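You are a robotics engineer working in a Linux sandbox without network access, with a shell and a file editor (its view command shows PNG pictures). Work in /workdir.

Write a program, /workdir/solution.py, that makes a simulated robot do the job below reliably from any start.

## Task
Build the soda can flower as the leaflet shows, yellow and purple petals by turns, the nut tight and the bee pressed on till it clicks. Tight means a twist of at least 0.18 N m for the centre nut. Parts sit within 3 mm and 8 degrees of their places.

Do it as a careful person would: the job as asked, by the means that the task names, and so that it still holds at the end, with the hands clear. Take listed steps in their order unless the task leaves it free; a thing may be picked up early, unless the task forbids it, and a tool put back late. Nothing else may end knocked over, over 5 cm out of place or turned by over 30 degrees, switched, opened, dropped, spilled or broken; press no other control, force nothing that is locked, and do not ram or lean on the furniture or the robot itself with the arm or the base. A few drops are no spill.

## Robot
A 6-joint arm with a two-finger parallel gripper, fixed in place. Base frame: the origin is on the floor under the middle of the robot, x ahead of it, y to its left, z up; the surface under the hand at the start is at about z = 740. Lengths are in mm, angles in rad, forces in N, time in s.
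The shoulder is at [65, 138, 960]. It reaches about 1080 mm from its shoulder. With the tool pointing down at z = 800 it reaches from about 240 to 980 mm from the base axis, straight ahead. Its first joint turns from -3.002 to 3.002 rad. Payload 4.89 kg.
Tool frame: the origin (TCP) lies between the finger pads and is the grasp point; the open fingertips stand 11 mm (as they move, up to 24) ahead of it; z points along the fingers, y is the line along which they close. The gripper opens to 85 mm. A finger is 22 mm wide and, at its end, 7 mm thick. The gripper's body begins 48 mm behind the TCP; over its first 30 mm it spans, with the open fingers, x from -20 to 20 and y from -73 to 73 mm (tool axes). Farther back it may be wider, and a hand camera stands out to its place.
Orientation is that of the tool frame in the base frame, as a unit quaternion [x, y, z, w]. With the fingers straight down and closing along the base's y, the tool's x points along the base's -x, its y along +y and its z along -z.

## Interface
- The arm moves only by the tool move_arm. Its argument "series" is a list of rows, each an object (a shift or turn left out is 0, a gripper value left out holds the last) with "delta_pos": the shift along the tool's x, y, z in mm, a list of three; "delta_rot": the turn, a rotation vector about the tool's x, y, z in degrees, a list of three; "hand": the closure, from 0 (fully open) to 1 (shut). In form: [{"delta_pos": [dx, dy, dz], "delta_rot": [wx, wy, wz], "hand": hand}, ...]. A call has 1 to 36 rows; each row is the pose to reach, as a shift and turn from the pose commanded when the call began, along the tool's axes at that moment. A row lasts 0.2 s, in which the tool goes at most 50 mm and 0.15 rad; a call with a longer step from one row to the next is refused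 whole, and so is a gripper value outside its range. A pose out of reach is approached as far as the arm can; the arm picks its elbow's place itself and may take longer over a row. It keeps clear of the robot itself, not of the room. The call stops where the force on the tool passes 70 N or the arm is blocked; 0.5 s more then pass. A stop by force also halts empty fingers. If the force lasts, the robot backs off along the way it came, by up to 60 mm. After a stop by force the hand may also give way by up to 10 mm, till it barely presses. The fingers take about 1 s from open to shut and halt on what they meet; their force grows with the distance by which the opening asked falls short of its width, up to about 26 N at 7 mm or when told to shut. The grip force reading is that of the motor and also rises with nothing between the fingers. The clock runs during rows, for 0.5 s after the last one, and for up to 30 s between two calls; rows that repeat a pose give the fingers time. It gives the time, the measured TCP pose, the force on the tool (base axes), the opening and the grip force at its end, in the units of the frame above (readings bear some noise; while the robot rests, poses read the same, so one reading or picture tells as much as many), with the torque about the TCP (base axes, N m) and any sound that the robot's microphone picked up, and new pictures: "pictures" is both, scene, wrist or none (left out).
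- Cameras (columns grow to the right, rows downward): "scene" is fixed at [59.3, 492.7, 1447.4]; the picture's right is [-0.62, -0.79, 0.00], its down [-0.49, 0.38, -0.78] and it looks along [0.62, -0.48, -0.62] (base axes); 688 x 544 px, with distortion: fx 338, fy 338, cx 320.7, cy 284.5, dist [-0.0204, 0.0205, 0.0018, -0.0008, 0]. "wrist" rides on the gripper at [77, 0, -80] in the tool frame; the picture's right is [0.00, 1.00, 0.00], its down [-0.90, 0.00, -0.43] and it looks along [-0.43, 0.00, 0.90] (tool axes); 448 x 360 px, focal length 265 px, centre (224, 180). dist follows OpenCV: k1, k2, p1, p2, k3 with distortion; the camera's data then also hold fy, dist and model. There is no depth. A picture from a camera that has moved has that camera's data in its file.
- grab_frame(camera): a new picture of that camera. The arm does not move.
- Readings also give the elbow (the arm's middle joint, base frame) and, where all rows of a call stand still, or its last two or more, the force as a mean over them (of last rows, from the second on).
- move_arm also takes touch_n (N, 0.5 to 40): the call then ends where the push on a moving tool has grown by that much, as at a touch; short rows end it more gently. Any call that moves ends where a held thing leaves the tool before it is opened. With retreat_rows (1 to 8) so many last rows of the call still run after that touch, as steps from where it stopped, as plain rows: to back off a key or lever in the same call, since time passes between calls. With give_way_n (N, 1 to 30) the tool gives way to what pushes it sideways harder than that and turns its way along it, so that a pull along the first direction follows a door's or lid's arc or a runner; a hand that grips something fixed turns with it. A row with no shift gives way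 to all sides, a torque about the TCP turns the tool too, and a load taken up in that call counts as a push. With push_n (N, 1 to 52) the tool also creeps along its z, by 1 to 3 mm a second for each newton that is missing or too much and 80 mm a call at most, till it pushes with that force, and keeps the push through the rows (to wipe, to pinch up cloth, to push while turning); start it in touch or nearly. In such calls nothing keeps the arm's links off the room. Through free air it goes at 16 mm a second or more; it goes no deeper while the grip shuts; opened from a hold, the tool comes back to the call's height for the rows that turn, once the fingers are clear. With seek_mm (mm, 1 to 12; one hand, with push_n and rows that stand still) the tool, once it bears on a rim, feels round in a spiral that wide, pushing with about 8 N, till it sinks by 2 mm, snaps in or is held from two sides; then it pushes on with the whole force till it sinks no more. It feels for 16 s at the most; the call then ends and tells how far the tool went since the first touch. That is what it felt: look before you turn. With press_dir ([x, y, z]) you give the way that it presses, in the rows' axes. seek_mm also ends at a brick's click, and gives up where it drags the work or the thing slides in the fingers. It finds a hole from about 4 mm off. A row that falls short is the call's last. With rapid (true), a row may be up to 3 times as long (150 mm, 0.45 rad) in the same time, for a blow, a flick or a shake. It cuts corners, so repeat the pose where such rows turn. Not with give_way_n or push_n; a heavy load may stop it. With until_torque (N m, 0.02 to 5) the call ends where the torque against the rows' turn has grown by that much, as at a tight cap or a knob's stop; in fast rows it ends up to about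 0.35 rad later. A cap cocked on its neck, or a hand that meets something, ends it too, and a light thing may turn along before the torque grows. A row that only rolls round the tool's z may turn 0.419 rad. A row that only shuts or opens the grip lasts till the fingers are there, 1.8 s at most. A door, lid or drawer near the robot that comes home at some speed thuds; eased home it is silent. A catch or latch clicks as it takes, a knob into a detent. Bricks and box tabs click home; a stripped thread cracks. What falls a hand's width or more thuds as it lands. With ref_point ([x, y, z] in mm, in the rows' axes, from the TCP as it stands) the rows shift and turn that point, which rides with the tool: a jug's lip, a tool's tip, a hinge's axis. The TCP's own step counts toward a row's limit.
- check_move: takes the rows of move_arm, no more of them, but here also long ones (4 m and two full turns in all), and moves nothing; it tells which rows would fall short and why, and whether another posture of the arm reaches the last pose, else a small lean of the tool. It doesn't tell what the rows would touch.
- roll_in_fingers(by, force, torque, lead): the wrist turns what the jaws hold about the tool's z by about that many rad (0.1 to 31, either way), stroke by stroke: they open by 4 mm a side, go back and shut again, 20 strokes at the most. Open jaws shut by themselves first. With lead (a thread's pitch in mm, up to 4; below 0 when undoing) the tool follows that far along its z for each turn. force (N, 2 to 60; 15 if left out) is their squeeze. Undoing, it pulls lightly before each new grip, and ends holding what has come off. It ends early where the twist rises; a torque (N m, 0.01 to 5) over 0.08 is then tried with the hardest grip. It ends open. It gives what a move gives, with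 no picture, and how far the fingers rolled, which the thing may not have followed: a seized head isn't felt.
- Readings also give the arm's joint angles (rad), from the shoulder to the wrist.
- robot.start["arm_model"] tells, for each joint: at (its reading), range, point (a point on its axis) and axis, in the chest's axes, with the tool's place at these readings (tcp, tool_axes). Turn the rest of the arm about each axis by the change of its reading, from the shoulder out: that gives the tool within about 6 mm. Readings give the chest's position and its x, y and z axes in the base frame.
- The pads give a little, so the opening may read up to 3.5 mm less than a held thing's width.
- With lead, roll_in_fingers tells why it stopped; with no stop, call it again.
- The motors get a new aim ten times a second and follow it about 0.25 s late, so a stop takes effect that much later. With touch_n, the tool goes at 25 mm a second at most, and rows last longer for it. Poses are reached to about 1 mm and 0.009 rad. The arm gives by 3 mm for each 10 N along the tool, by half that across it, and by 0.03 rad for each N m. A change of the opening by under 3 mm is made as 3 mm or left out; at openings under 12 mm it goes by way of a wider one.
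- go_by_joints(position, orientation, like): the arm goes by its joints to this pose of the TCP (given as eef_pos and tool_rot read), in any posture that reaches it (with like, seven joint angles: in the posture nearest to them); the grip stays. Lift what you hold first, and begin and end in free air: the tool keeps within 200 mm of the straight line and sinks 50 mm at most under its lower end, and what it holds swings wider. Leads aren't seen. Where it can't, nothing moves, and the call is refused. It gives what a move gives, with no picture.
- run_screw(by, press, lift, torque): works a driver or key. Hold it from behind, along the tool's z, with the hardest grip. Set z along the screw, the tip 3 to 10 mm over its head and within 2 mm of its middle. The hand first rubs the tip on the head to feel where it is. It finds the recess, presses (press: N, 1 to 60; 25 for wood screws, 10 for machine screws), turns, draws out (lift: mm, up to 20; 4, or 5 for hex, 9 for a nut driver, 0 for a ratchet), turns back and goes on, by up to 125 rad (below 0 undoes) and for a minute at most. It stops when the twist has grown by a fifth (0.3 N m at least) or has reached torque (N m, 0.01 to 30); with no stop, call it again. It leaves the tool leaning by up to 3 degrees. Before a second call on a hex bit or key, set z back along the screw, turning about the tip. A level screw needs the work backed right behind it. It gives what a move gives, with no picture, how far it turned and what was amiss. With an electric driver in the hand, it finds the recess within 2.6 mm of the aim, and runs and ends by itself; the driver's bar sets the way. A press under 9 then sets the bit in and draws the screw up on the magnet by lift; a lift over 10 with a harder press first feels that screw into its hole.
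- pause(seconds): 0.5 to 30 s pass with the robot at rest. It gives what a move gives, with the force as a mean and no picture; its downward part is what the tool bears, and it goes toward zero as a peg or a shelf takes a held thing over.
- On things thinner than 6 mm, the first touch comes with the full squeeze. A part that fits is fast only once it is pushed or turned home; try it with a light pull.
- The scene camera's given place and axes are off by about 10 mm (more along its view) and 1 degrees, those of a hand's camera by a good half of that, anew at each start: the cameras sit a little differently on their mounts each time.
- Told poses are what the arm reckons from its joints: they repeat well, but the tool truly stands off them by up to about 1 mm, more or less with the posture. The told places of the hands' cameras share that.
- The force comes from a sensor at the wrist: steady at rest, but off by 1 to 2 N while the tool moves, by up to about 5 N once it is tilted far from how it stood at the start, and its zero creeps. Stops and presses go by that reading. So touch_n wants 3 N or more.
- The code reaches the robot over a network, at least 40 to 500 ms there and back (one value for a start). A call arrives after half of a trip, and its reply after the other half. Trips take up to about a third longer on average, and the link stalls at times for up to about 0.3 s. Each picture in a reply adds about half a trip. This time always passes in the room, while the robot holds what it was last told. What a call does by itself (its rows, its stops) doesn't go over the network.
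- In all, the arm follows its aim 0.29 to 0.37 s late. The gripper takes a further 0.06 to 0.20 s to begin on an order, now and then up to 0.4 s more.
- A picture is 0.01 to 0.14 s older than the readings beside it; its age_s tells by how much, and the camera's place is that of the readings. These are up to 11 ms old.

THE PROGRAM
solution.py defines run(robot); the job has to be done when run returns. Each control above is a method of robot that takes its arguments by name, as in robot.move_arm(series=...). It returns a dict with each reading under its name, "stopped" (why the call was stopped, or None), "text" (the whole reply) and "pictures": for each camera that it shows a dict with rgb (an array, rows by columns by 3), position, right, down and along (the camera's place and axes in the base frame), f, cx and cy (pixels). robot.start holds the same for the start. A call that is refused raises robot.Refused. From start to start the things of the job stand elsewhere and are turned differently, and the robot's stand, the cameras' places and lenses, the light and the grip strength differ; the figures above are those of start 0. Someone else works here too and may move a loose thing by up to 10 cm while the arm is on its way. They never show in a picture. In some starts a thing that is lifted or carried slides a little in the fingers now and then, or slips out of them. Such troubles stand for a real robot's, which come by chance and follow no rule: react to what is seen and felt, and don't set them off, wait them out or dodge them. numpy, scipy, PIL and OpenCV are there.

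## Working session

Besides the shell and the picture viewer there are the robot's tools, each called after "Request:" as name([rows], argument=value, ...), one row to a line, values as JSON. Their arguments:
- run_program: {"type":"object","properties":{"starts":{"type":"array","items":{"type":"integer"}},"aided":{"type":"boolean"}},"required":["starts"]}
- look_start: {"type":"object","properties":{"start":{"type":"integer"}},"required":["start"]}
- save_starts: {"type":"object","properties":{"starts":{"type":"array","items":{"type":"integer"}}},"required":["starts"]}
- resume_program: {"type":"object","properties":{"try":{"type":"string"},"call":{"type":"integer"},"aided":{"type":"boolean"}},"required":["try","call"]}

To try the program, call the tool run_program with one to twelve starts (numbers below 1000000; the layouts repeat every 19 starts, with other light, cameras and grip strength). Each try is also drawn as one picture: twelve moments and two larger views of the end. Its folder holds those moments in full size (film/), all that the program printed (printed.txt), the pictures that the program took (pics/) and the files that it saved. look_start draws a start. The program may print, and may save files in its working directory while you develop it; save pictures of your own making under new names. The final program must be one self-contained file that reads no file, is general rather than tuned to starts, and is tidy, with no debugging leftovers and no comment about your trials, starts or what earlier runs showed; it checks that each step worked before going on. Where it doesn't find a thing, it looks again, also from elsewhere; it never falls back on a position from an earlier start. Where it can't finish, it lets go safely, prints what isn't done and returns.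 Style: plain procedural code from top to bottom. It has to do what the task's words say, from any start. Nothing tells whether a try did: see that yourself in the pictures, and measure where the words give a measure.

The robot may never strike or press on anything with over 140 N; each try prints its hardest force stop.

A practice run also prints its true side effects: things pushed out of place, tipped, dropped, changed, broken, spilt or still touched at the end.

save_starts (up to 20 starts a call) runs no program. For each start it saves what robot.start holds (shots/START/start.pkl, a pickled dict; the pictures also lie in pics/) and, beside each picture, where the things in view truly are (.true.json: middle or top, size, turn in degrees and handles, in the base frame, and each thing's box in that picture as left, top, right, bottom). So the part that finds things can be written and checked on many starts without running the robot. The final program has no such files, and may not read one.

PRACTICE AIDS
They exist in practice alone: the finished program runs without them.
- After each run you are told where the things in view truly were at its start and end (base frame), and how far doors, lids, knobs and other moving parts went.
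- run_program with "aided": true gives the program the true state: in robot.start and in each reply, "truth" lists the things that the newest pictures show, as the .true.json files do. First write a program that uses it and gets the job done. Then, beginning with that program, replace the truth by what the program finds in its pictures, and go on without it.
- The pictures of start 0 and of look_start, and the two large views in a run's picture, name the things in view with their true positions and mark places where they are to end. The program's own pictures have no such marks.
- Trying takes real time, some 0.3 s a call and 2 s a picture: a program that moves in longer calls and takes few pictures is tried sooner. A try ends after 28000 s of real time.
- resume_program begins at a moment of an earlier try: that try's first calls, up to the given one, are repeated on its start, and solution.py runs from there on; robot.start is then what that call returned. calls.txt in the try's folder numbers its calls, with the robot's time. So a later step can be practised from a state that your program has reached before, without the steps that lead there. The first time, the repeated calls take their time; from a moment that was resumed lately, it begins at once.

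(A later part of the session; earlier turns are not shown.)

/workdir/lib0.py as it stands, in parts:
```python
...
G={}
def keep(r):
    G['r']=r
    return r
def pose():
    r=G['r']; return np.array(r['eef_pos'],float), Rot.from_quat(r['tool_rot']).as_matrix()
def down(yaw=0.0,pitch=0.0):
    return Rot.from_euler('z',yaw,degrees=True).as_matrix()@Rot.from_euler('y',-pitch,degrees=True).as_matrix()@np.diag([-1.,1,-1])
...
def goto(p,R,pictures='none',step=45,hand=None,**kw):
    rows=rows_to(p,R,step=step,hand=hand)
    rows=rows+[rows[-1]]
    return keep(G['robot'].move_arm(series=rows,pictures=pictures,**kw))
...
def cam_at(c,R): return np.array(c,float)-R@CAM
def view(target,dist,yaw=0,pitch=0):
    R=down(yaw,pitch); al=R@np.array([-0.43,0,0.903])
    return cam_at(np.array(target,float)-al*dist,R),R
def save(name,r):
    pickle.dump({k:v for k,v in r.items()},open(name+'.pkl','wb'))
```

Request:
run_program(starts=[0])

```text
start 0: the program ran to its end; ended at 11 s after 6 calls; force stops 0; side effects: none; picture: runs/003_start0/film.png
truly, at the start (base frame, mm): stem stand middle [643.0, -8.0, 837.0], turned 180.0 degrees; bamboo spacer middle [499.0, -87.0, 748.0], turned 174.0 degrees; collar with leaves middle [671.0, -193.0, 747.0], turned 175.0 degrees; bamboo spacer middle [621.0, -293.0, 748.0], turned -22.0 degrees; collar with leaves middle [786.0, -262.0, 747.0], turned -2.0 degrees; bamboo spacer middle [648.0, -128.0, 748.0], turned -71.0 degrees; five-pointed calyx middle [726.0, -428.0, 748.0], turned -70.0 degrees; slotted hub middle [498.0, -240.0, 753.0], turned -83.0 degrees; can bottom dome middle [488.0, -353.0, 748.0], turned 68.0 degrees; yellow petal middle [484.0, 287.0, 761.0], turned 16.0 degrees; yellow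 petal middle [495.0, 246.0, 761.0], turned 16.0 degrees; yellow petal middle [506.0, 206.0, 761.0], turned 16.0 degrees; yellow petal middle [518.0, 165.0, 761.0], turned 16.0 degrees; yellow petal middle [529.0, 125.0, 761.0], turned 16.0 degrees; purple petal middle [862.0, 261.0, 743.0], turned -27.0 degrees; purple petal middle [679.0, 247.0, 761.0], turned 0.0 degrees
truly, at the end (base frame, mm): stem stand middle [643.0, -8.0, 837.0], turned 180.0 degrees; bamboo spacer middle [499.0, -87.0, 748.0], turned 174.0 degrees; collar with leaves middle [671.0, -193.0, 747.0], turned 175.0 degrees; bamboo spacer middle [621.0, -293.0, 748.0], turned -22.0 degrees; collar with leaves middle [786.0, -262.0, 747.0], turned -2.0 degrees; bamboo spacer middle [648.0, -128.0, 748.0], turned -71.0 degrees; five-pointed calyx middle [726.0, -428.0, 748.0], turned -70.0 degrees; slotted hub middle [498.0, -240.0, 753.0], turned -83.0 degrees; yellow petal middle [484.0, 287.0, 761.0], turned 16.0 degrees; yellow petal middle [495.0, 246.0, 761.0], turned 16.0 degrees; yellow petal middle [506.0, 206.0, 761.0], turned 16.0 degrees; yellow petal middle [518.0, 165.0, 761.0], turned 16.0 degrees; yellow petal middle [529.0, 125.0, 761.0], turned 16.0 degrees; purple petal middle [862.0, 261.0, 743.0], turned -27.0 degrees; purple petal middle [679.0, 247.0, 761.0], turned 0.0 degrees; purple petal middle [679.0, 205.0, 761.0], turned 0.0 degrees
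ion: [-0.1, 0.0, 960.1]
chest axes: [[1.0, -0.0001, 0.0], [0.0001, 1.0, 0.0], [0.0, 0.0, 1.0]]
[833.90110001 100.         990.1044006 ] time_s: 3.6
eef_pos: [834.1, 100.3, 990.7]
tool_rot: [0.001, 0.976, 0.001, 0.216]
wrist_force: [-0.8, 0.3, 0.2]
wrist_torque: [-0.07, -0.09, -0.03]
finger_gap: 85.2
gripper_force: 0.0
joint angles: [-0.051, 0.536, 0.0, 1.45, 2.419, 1.55, -0.045]
elbow: [276.9, -4.2, 1325.7]
joints allow a turn about the tool's z of: [2.967, -2.967]
chest position: [-0.1, 0.0, 960.1]
chest axes: [[1.0, 0.0001, 0.0], [-0.0001, 1.0, 0.0], [0.0, 0.0, 1.0]]
[833.90110001 -10.         990.1044006 ] time_s: 5.2
eef_pos: [833.9, -10.3, 990.1]
tool_rot: [0.0, 0.976, 0.002, 0.217]
wrist_force: [-0.6, 1.2, 0.3]
wrist_torque: [-0.19, -0.04, -0.08]
finger_gap: 85.2
gripper_force: 0.1
joint angles: [-0.216, 0.517, 0.0, 1.478, 2.423, 1.477, -0.195]
elbow: [267.1, -38.0, 1328.9]
joints allow a turn about the tool's z of: [3.142, -2.793]
chest position: [-0.1, 0.0, 960.1]
chest axes: [[1.0, -0.0001, 0.0], [0.0001, 1.0, 0.0], [0.0, 0.0, 1.0]]
[ 833.90110001 -120.          990.1044006 ] time_s: 6.8
eef_pos: [833.9, -120.0, 990.5]
tool_rot: [0.0, 0.976, -0.002, 0.217]
wrist_force: [-0.4, 1.1, 0.3]
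wrist_torque: [-0.15, -0.02, -0.07]
finger_gap: 85.2
gripper_force: 0.0
joint angles: [-0.374, 0.536, 0.0, 1.442, 2.389, 1.421, -0.342]
elbow: [265.1, -72.9, 1325.1]
joints allow a turn about the tool's z of: [3.316, -2.618]
chest position: [-0.1, 0.0, 960.1]
chest axes: [[1.0, -0.0001, 0.0], [0.0001, 1.0, 0.0], [0.0, 0.0, 1.0]]
[ 817.19572644 -130.          908.05365337] time_s: 8.5
eef_pos: [816.8, -129.6, 908.6]
tool_rot: [-0.001, 0.999, 0.0, 0.045]
wrist_force: [-0.1, -0.1, 0.7]
wrist_torque: [0.02, 0.0, 0.01]
finger_gap: 85.2
gripper_force: 0.1
joint angles: [-0.354, 0.691, 0.0, 1.262, 2.037, 1.541, -0.354]
elbow: [317.2, -88.2, 1287.0]
joints allow a turn about the tool's z of: [3.316, -2.618]
chest position: [-0.1, 0.0, 960.1]
chest axes: [[1.0, 0.0, 0.0], [0.0, 1.0, 0.0], [0.0, 0.0, 1.0]]
[817.19572644 100.         908.05365337] time_s: 10.7
eef_pos: [817.6, 100.0, 907.8]
tool_rot: [0.0, 0.999, 0.0, 0.042]
wrist_force: [-0.4, -0.8, 0.1]
wrist_torque: [0.11, -0.05, 0.01]
finger_gap: 85.2
gripper_force: 0.0
joint angles: [-0.047, 0.688, 0.0, 1.271, 2.04, 1.567, -0.045]
elbow: [330.0, -5.0, 1289.2]
joints allow a turn about the tool's z of: [2.967, -2.967]
chest position: [-0.1, 0.0, 960.1]
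chest axes: [[1.0, 0.0001, 0.0], [-0.0001, 1.0, 0.0], [0.0, 0.0, 1.0]]
```

```bash
cd /workdir; ls -R runs/003_start0 | head -60; cat runs/003_start0/calls.txt; head -3 runs/003_start0/printed.txt; python3 - <<'E'
import pickle,cv2,numpy as np
ims=[pickle.load(open(f'/workdir/runs/003_start0/v{i}.pkl','rb'))['pictures']['wrist']['rgb'][::-1,::-1,::-1] for i in range(6)]
ims=[cv2.resize(i,None,fx=1.5,fy=1.5,interpolation=cv2.INTER_CUBIC) for i in ims]
cv2.imwrite('/workdir/v/a.png',np.vstack([np.hstack(ims[:3]),np.hstack(ims[3:])]))
E
```

```text
runs/003_start0:
calls.txt
film
film.png
pics
printed.txt
solution.py
v0.pkl
v1.pkl
v2.pkl
v3.pkl
v4.pkl
v5.pkl

runs/003_start0/film:
00_0s.png
01_0s.png
02_5s.png
03_5s.png
04_5s.png
05_5s.png
06_11s.png
07_11s.png
08_11s.png
09_11s.png
10_11s.png
11_11s.png

runs/003_start0/pics:
000_scene.json
000_scene.png
000_wrist.json
000_wrist.png
001_wrist.json
001_wrist.png
002_wrist.json
002_wrist.png
003_wrist.json
003_wrist.png
005_wrist.json
005_wrist.png
006_wrist.json
006_wrist.png
007_wrist.json
007_wrist.png
1 1.8 s move_arm
2 3.6 s move_arm
3 5.2 s move_arm
4 6.8 s move_arm
5 8.5 s move_arm
6 10.7 s move_arm
/workdir/runs/003_start0
[ 729.05406974  -10.         1030.13810931] time_s: 1.8
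eef_pos: [728.7, -10.6, 1029.6]
```

View /workdir/v/a.png

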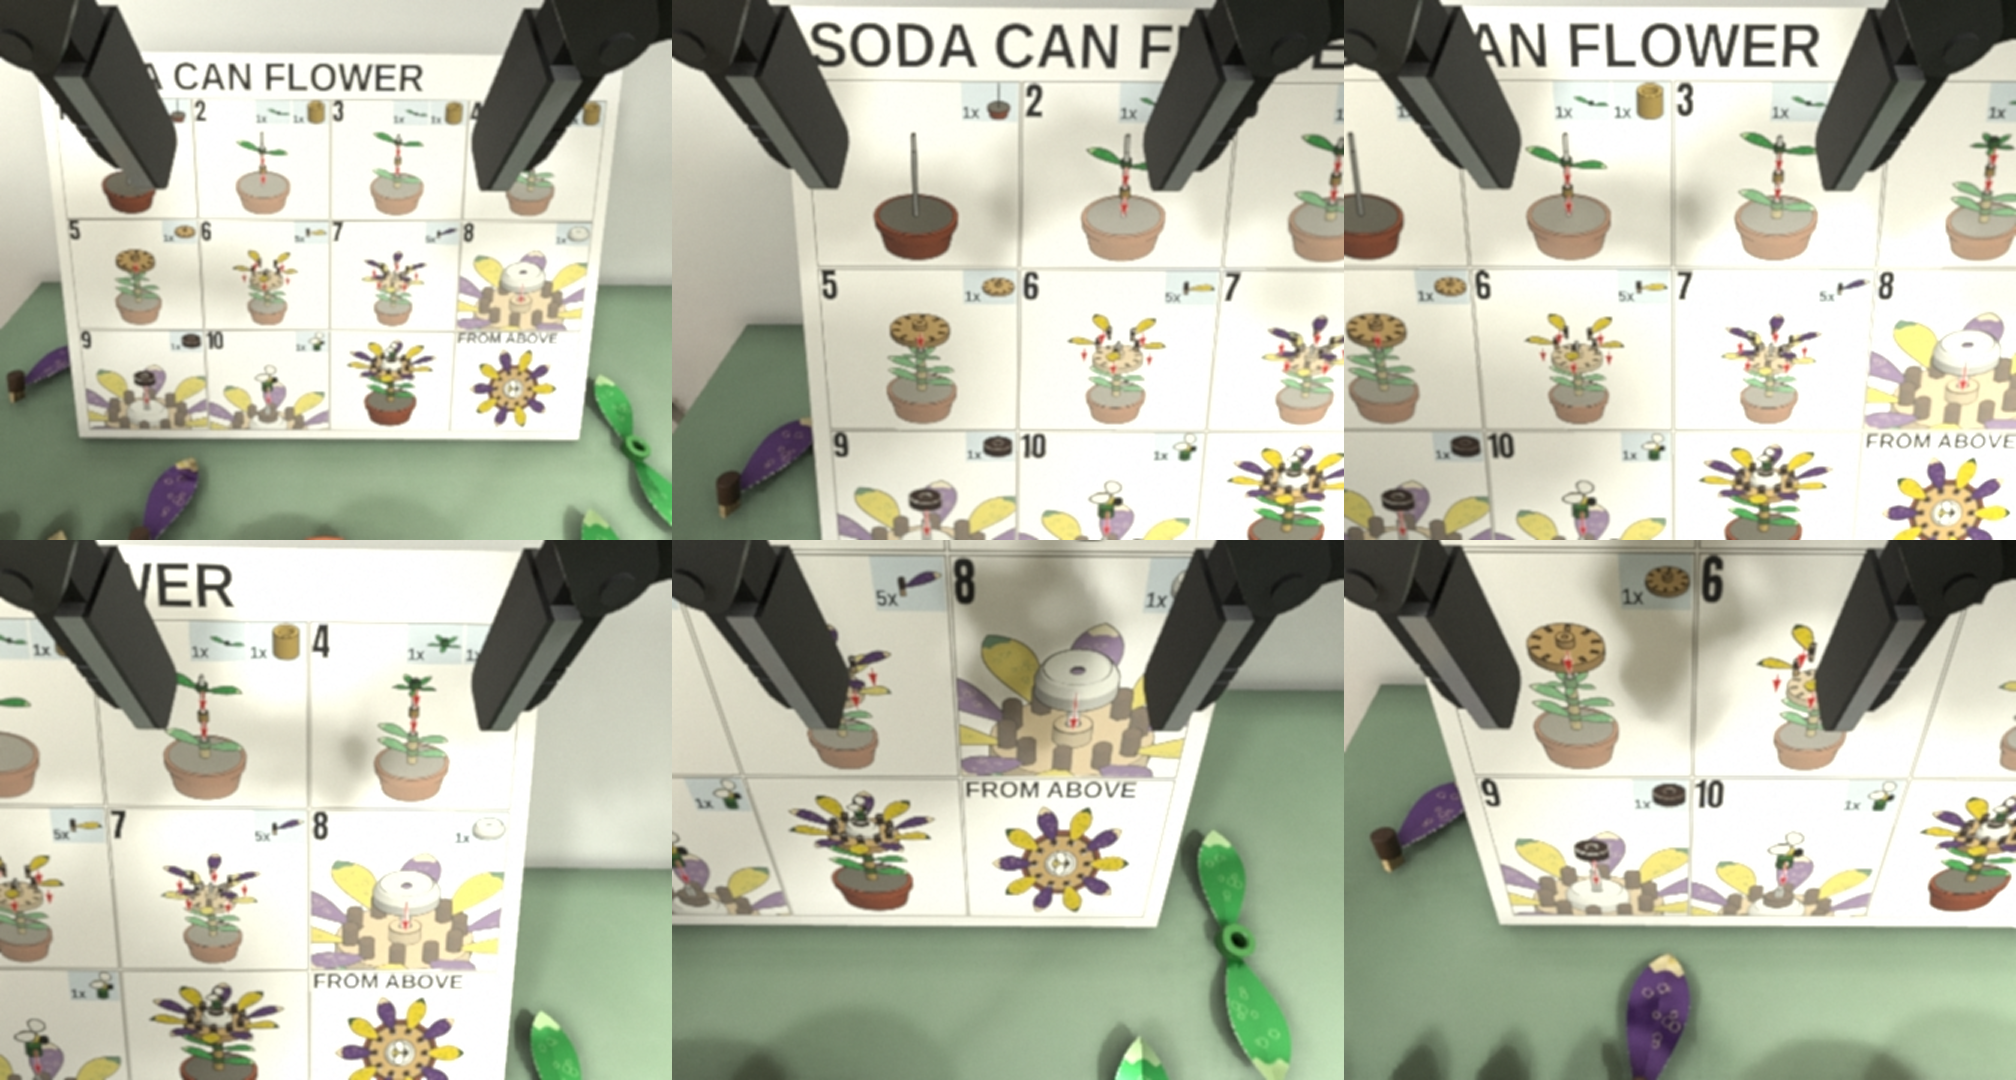

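```bash
cd /workdir; cat > tl.py <<'E'
import pickle,numpy as np,cv2,json
def ld(p): return pickle.load(open(p,'rb'))
def ray(c,u,v):
    d=np.array(c['along'])+np.array(c['right'])*(u-c['cx'])/c['f']+np.array(c['down'])*(v-c['cy'])/c['f']; return d/np.linalg.norm(d)
def onz(c,u,v,z):
    d=ray(c,u,v); return c['position']+d*(z-c['position'][2])/d[2]
def tri(obs):
    A=np.zeros((3,3));b=np.zeros(3)
    for c,u,v in obs:
        d=ray(c,u,v);M=np.eye(3)-np.outer(d,d);A+=M;b+=M@c['position']
    p=np.linalg.solve(A,b)
    return p,[float(np.linalg.norm(np.cross(p-c['position'],ray(c,u,v)))) for c,u,v in obs]
def proj(c,P):
    d=np.asarray(P,float)-c['position']; z=d@c['along']
    return np.stack([c['cx']+c['f']*(d@c['right'])/z,c['cy']+c['f']*(d@c['down'])/z],-1)
def sheet(ims,ncol,path,s=1,rot=False,labels=None):
    o=[]
    for k,i in enumerate(ims):
        i=i[...,::-1]
        if rot: i=i[::-1,::-1]
        i=cv2.resize(np.ascontiguousarray(i),None,fx=s,fy=s,interpolation=cv2.INTER_CUBIC if s>1 else cv2.INTER_AREA)
        if labels: cv2.putText(i,str(labels[k]),(3,14),0,0.5,(0,0,255),1)
        o.append(i)
    while len(o)%ncol: o.append(o[0]*0)
    cv2.imwrite(path,np.vstack([np.hstack(o[j:j+ncol]) for j in range(0,len(o),ncol)]))
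E
python3 - <<'E'
from tl import *
C=[ld(f'/workdir/runs/003_start0/v{i}.pkl')['pictures']['wrist'] for i in range(6)]
def f(k,x,y):
    x-=672*(k%3); y-=540*(k//3); return (C[k],448-x/1.5,360-y/1.5)
print(tri([f(0,194,99),f(1,1020,83)]))
print(tri([f(0,80,437),f(5,1502,922)]))
print(tri([f(0,579,439),f(4,1156,925)]))
print(tri([f(0,203,330),f(1,1018,430),f(5,1690,778)]))
s=ld('/workdir/shots/1/start.pkl');c=s['pictures']['wrist']
print(onz(c,100,315,742),onz(c,308,311,742))
s=ld('/workdir/shots/13/start.pkl');c=s['pictures']['wrist']
print(onz(c,738-448,251,742),onz(c,447,251,742))
s=ld('/workdir/shots/16/start.pkl');c=s['pictures']['wrist']
print(onz(c,250,623-360,742),onz(c,447,636-360,742))
E
```

```text
(array([932.09459134,  93.54477972, 978.76686939]), [0.24749729205760515, 0.24749729205776533])
(array([794.25596622, 204.6161736 , 744.79652853]), [0.7119045830335152, 0.7119045830336121])
(array([ 793.81008058, -218.92247233,  742.66485222]), [0.49823260237062184, 0.49823260237061384])
(array([838.5943484 ,  94.28601339, 829.84264746]), [0.15123137106953852, 0.3193713193522595, 0.1852712910975239])
[909.80659241 -53.43392679 742.        ] [898.00085634 347.71011116 742.        ]
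[ 782.0745789  -241.03007894  742.        ] [781.96808891  65.68193035 742.        ]
[ 809.70508335 -248.98598458  742.        ] [845.2207224  160.99390828 742.        ]
```

```bash
cd /workdir; cat lib0.py > solution.py; cat >> solution.py <<'E'
def run(robot):
    G['robot']=robot; keep(robot.start)
    def L(y,s): return (782+0.5*s,-241+y,743+0.866*s)
    p,R=pose(); goto((700,-100,1100),down(0,30))
    for i,(y,s) in enumerate([(262,235),(160,235),(58,235),(58,145),(160,145),(262,145),(362,145),(362,60),(262,60),(160,60),(58,60)]):
        pp,R=view(L(y,s),134,0,35)
        r=goto(pp,R,'wrist')
        save(f'v{i}',r)
E
```

```text
(no output)
```

Request:
run_program(starts=[13])

```text
start 13: the program ran to its end; ended at 24 s after 12 calls; force stops 0; side effects: none; picture: runs/004_start13/film.png
truly, at the start (base frame, mm): stem stand middle [593.0, -90.0, 837.0], turned -91.0 degrees; bamboo spacer middle [519.0, -244.0, 748.0], turned 126.0 degrees; collar with leaves middle [791.0, -408.0, 747.0], turned 34.0 degrees; bamboo spacer middle [735.0, -298.0, 748.0], turned -164.0 degrees; collar with leaves middle [725.0, -112.0, 747.0], turned 73.0 degrees; bamboo spacer middle [626.0, -188.0, 748.0], turned 58.0 degrees; five-pointed calyx middle [351.0, -252.0, 748.0], turned -98.0 degrees; slotted hub middle [609.0, -270.0, 753.0], turned -90.0 degrees; can bottom dome middle [570.0, -398.0, 748.0], turned -125.0 degrees; yellow petal middle [452.0, 268.0, 743.0], turned -115.0 degrees; yellow petal middle [564.0, 264.0, 761.0], turned 5.0 degrees; yellow petal middle [567.0, 222.0, 761.0], turned 5.0 degrees; yellow petal middle [571.0, 181.0, 761.0], turned 5.0 degrees; yellow petal middle [360.0, 7.0, 743.0], turned -14.0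 degrees; purple petal middle [829.0, 294.0, 743.0], turned -4.0 degrees; purple petal middle [714.0, 195.0, 761.0], turned -13.0 degrees
truly, at the end (base frame, mm): stem stand middle [589.0, -87.0, 837.0], turned -95.0 degrees; bamboo spacer middle [519.0, -244.0, 748.0], turned 126.0 degrees; collar with leaves middle [791.0, -408.0, 747.0], turned 34.0 degrees; bamboo spacer middle [735.0, -298.0, 748.0], turned -164.0 degrees; collar with leaves middle [725.0, -112.0, 747.0], turned 73.0 degrees; five-pointed calyx middle [351.0, -252.0, 748.0], turned -98.0 degrees; slotted hub middle [609.0, -270.0, 753.0], turned -90.0 degrees; can bottom dome middle [570.0, -398.0, 748.0], turned -125.0 degrees; yellow petal middle [452.0, 268.0, 743.0], turned -115.0 degrees; yellow petal middle [564.0, 264.0, 761.0], turned 5.0 degrees; yellow petal middle [567.0, 222.0, 761.0], turned 5.0 degrees; yellow petal middle [571.0, 181.0, 761.0], turned 5.0 degrees; yellow petal middle [360.0, 7.0, 743.0], turned -14.0 degrees; purple petal middle [829.0, 294.0, 743.0], turned -4.0 degrees; purple petal middle [714.0, 195.0, 761.0], turned -13.0 degrees; purple petal middle [705.0, 154.0, 761.0], turned -13.0 degrees
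```

```bash
cd /workdir; python3 - <<'E'
from tl import *
C=[ld(f'/workdir/runs/004_start13/v{i}.pkl')['pictures']['wrist']['rgb'][40:300,110:340] for i in range(11)]
sheet([C[i] for i in (0,1,2,6,9,10)],3,'v/a.png',2.6,True)
E
```

```text
(no output)
```

View /workdir/v/a.png

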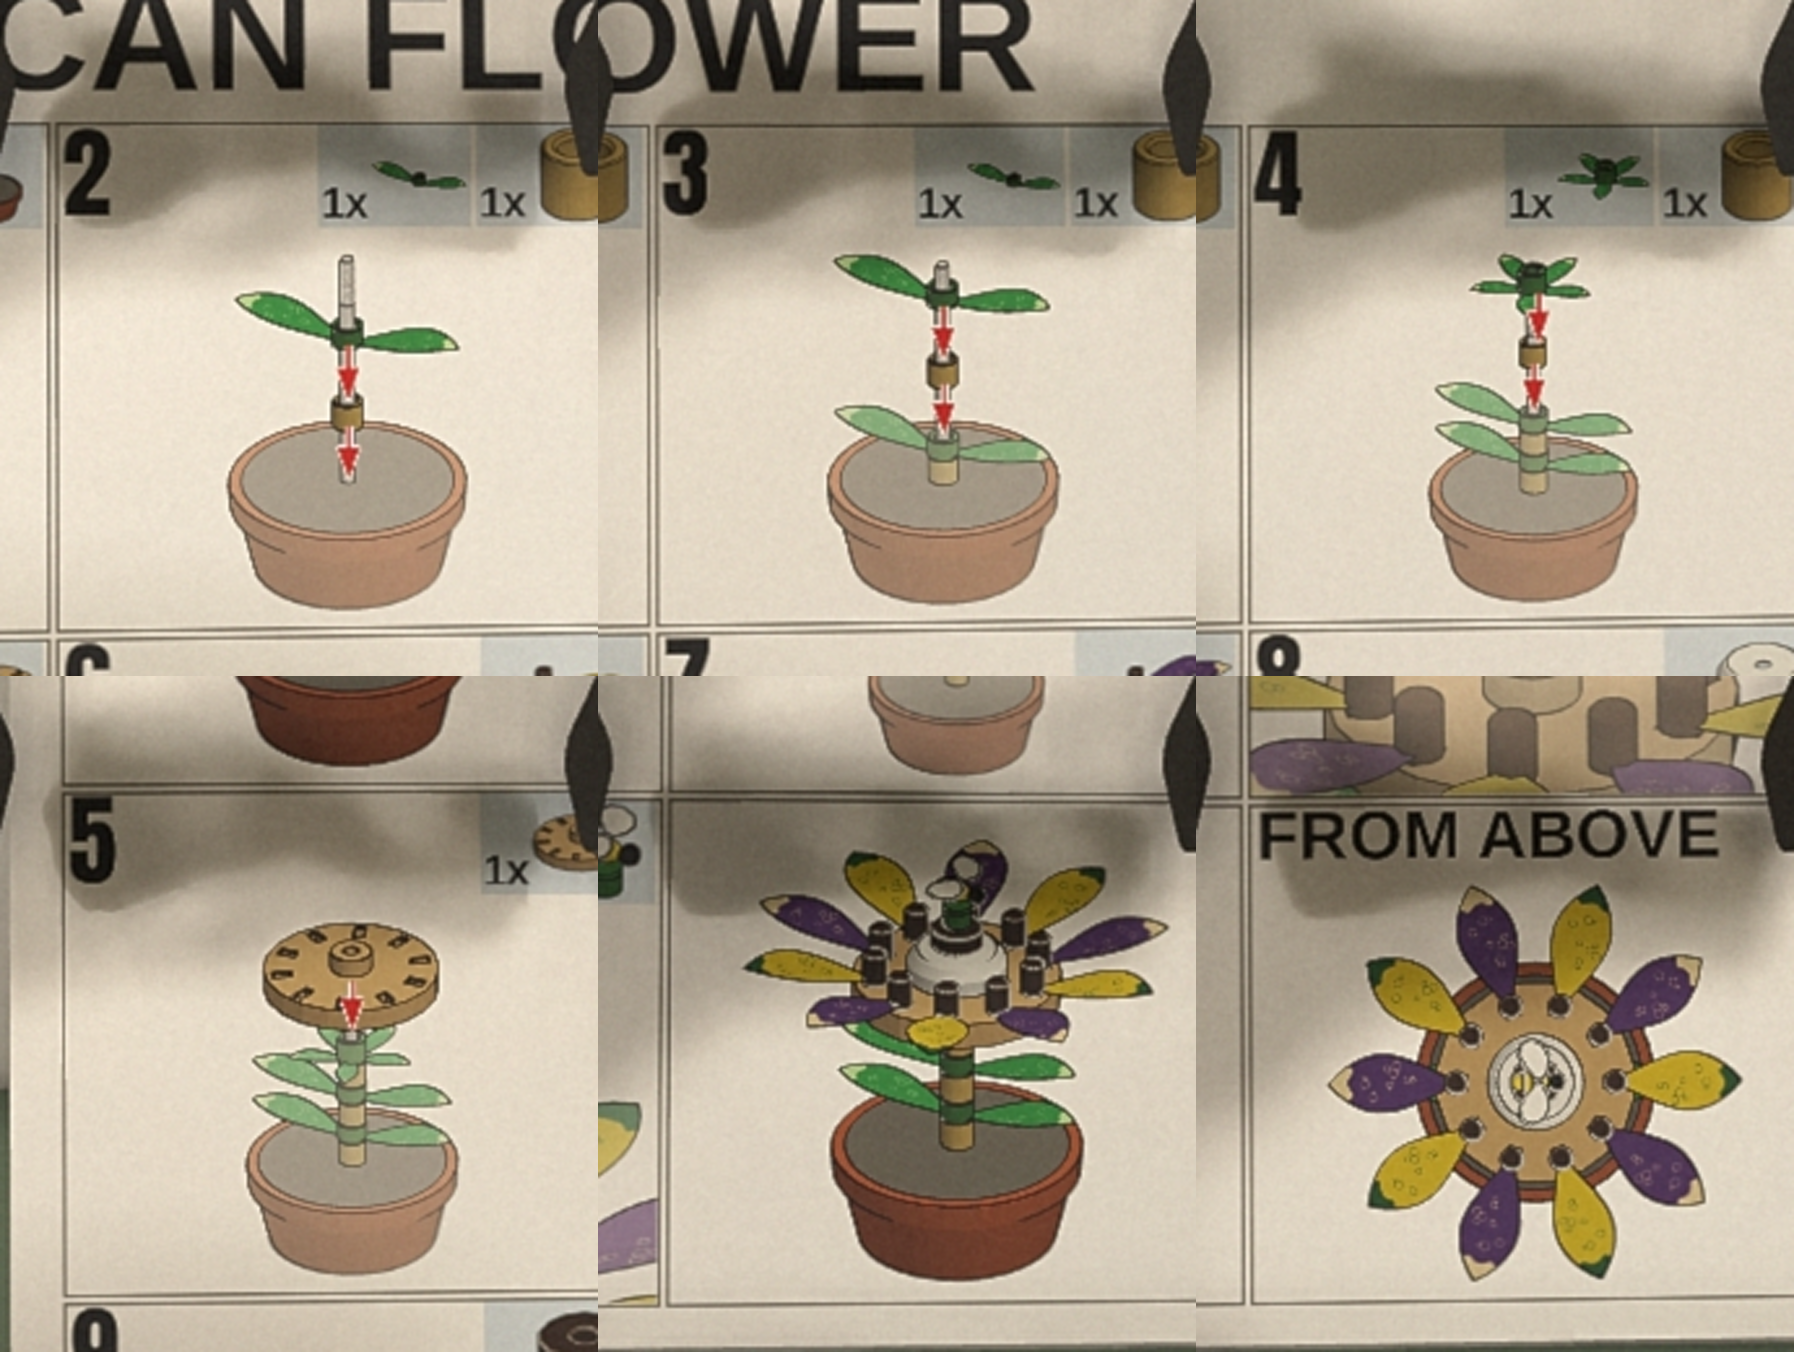

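```bash
cd /workdir; python3 - <<'E'
from tl import *
C=[ld(f'/workdir/runs/004_start13/v{i}.pkl')['pictures']['wrist']['rgb'][60:290,110:340] for i in range(11)]
sheet([C[i] for i in (3,7,8,5)],4,'v/a.png',2.0,True)
E
cat lib0.py > solution.py; cat >> solution.py <<'E'
def run(robot):
    G['robot']=robot; keep(robot.start)
    k=0
    goto((500,100,1100),down(0,0))
    for x in (430,680):
        for y in ((280,80,-120,-320) if x==430 else (-320,-120,80,280)):
            r=goto(cam_at((x,y,1130),down(0,-12)),down(0,-12),'wrist'); save(f's{k}',r); k+=1
    k=0
    for name,t,views in [('petal',(452,268,748),[(0,-25.5,140),(0,20,140),(-90,20,140),(90,20,140)]),
                   ('petalb',(360,7,748),[(0,-25.5,140),(-90,20,140),(90,20,140)]),
                   ('rack',(545,222,760),[(0,-25.5,150),(0,20,145),(-90,20,145),(90,20,145)]),
                   ('calyx',(351,-252,748),[(0,-25.5,140),(90,20,140)]),
                   ('spacer',(519,-244,748),[(0,-25.5,140),(0,20,140)]),
                   ('hub',(609,-270,755),[(0,-25.5,150),(0,20,150)]),
                   ('dome',(570,-398,748),[(0,-25.5,140),(0,20,140)]),
                   ('leaf',(791,-408,748),[(0,-25.5,150),(-50,20,150)]),
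                   ('stem',(593,-90,925),[(0,-25.5,140),(0,20,140),(0,50,140),(60,50,140)])]:
        for j,(yaw,pitch,d) in enumerate(views):
            pp,R=view(t,d,yaw,pitch)
            p,R0=pose()
            if j==0:
                goto((p[0],p[1],1030),R0); goto((pp[0],pp[1],1030),R)
            r=goto(pp,R,'wrist'); save(f'{name}{j}',r)
E
```

```text
(no output)
```

View /workdir/v/a.png

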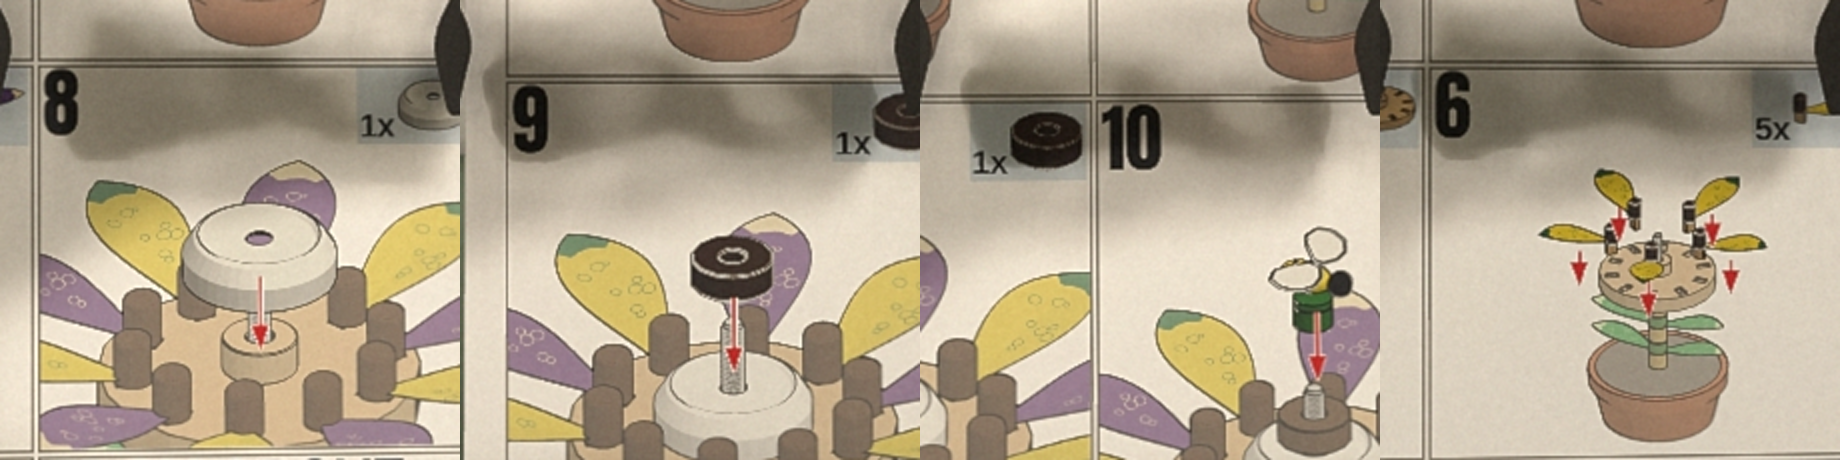

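Request:
run_program(starts=[13])

```text
start 13: the program ran to its end; ended at 140 s after 52 calls; force stops 0; side effects: none; picture: runs/005_start13/film.png
truly, at the start (base frame, mm): stem stand middle [593.0, -90.0, 837.0], turned -91.0 degrees; bamboo spacer middle [519.0, -244.0, 748.0], turned 126.0 degrees; collar with leaves middle [791.0, -408.0, 747.0], turned 34.0 degrees; bamboo spacer middle [735.0, -298.0, 748.0], turned -164.0 degrees; collar with leaves middle [725.0, -112.0, 747.0], turned 73.0 degrees; bamboo spacer middle [626.0, -188.0, 748.0], turned 58.0 degrees; five-pointed calyx middle [351.0, -252.0, 748.0], turned -98.0 degrees; slotted hub middle [609.0, -270.0, 753.0], turned -90.0 degrees; can bottom dome middle [570.0, -398.0, 748.0], turned -125.0 degrees; yellow petal middle [452.0, 268.0, 743.0], turned -115.0 degrees; yellow petal middle [564.0, 264.0, 761.0], turned 5.0 degrees; yellow petal middle [567.0, 222.0, 761.0], turned 5.0 degrees; yellow petal middle [571.0, 181.0, 761.0], turned 5.0 degrees; yellow petal middle [360.0, 7.0, 743.0], turned -14.0 degrees; purple petal middle [829.0, 294.0, 743.0], turned -4.0 degrees; purple petal middle [714.0, 195.0, 761.0], turned -13.0 degrees
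truly, at the end (base frame, mm): stem stand middle [593.0, -90.0, 837.0], turned -91.0 degrees; bamboo spacer middle [519.0, -244.0, 748.0], turned 126.0 degrees; collar with leaves middle [791.0, -408.0, 747.0], turned 34.0 degrees; bamboo spacer middle [735.0, -298.0, 748.0], turned -164.0 degrees; collar with leaves middle [725.0, -112.0, 747.0], turned 73.0 degrees; five-pointed calyx middle [351.0, -252.0, 748.0], turned -98.0 degrees; slotted hub middle [609.0, -270.0, 753.0], turned -90.0 degrees; can bottom dome middle [570.0, -398.0, 748.0], turned -125.0 degrees; yellow petal middle [452.0, 268.0, 743.0], turned -115.0 degrees; yellow petal middle [564.0, 264.0, 761.0], turned 5.0 degrees; yellow petal middle [567.0, 222.0, 761.0], turned 5.0 degrees; yellow petal middle [571.0, 181.0, 761.0], turned 5.0 degrees; yellow petal middle [360.0, 7.0, 743.0], turned -14.0 degrees; purple petal middle [829.0, 294.0, 743.0], turned -4.0 degrees; purple petal middle [714.0, 195.0, 761.0], turned -13.0 degrees; purple petal middle [705.0, 154.0, 761.0], turned -13.0 degrees
```

```bash
cd /workdir; python3 - <<'E'
from tl import *
D='/workdir/runs/005_start13/'
g=lambda n: ld(D+n+'.pkl')['pictures']['wrist']['rgb']
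sheet([g(f's{i}') for i in range(8)],4,'v/a.png',1)
N=['petal0','petal1','petal2','petal3','petalb0','petalb1','petalb2','rack0','rack1','rack2','rack3','calyx1']
sheet([g(n)[80:280,114:334] for n in N],4,'v/b.png',2,True,N)
N=['calyx0','spacer0','spacer1','hub0','hub1','dome0','dome1','leaf0','leaf1','stem0','stem1','stem2']
sheet([g(n)[80:280,114:334] for n in N],4,'v/c.png',2,True,N)
E
```

```text
(no output)
```

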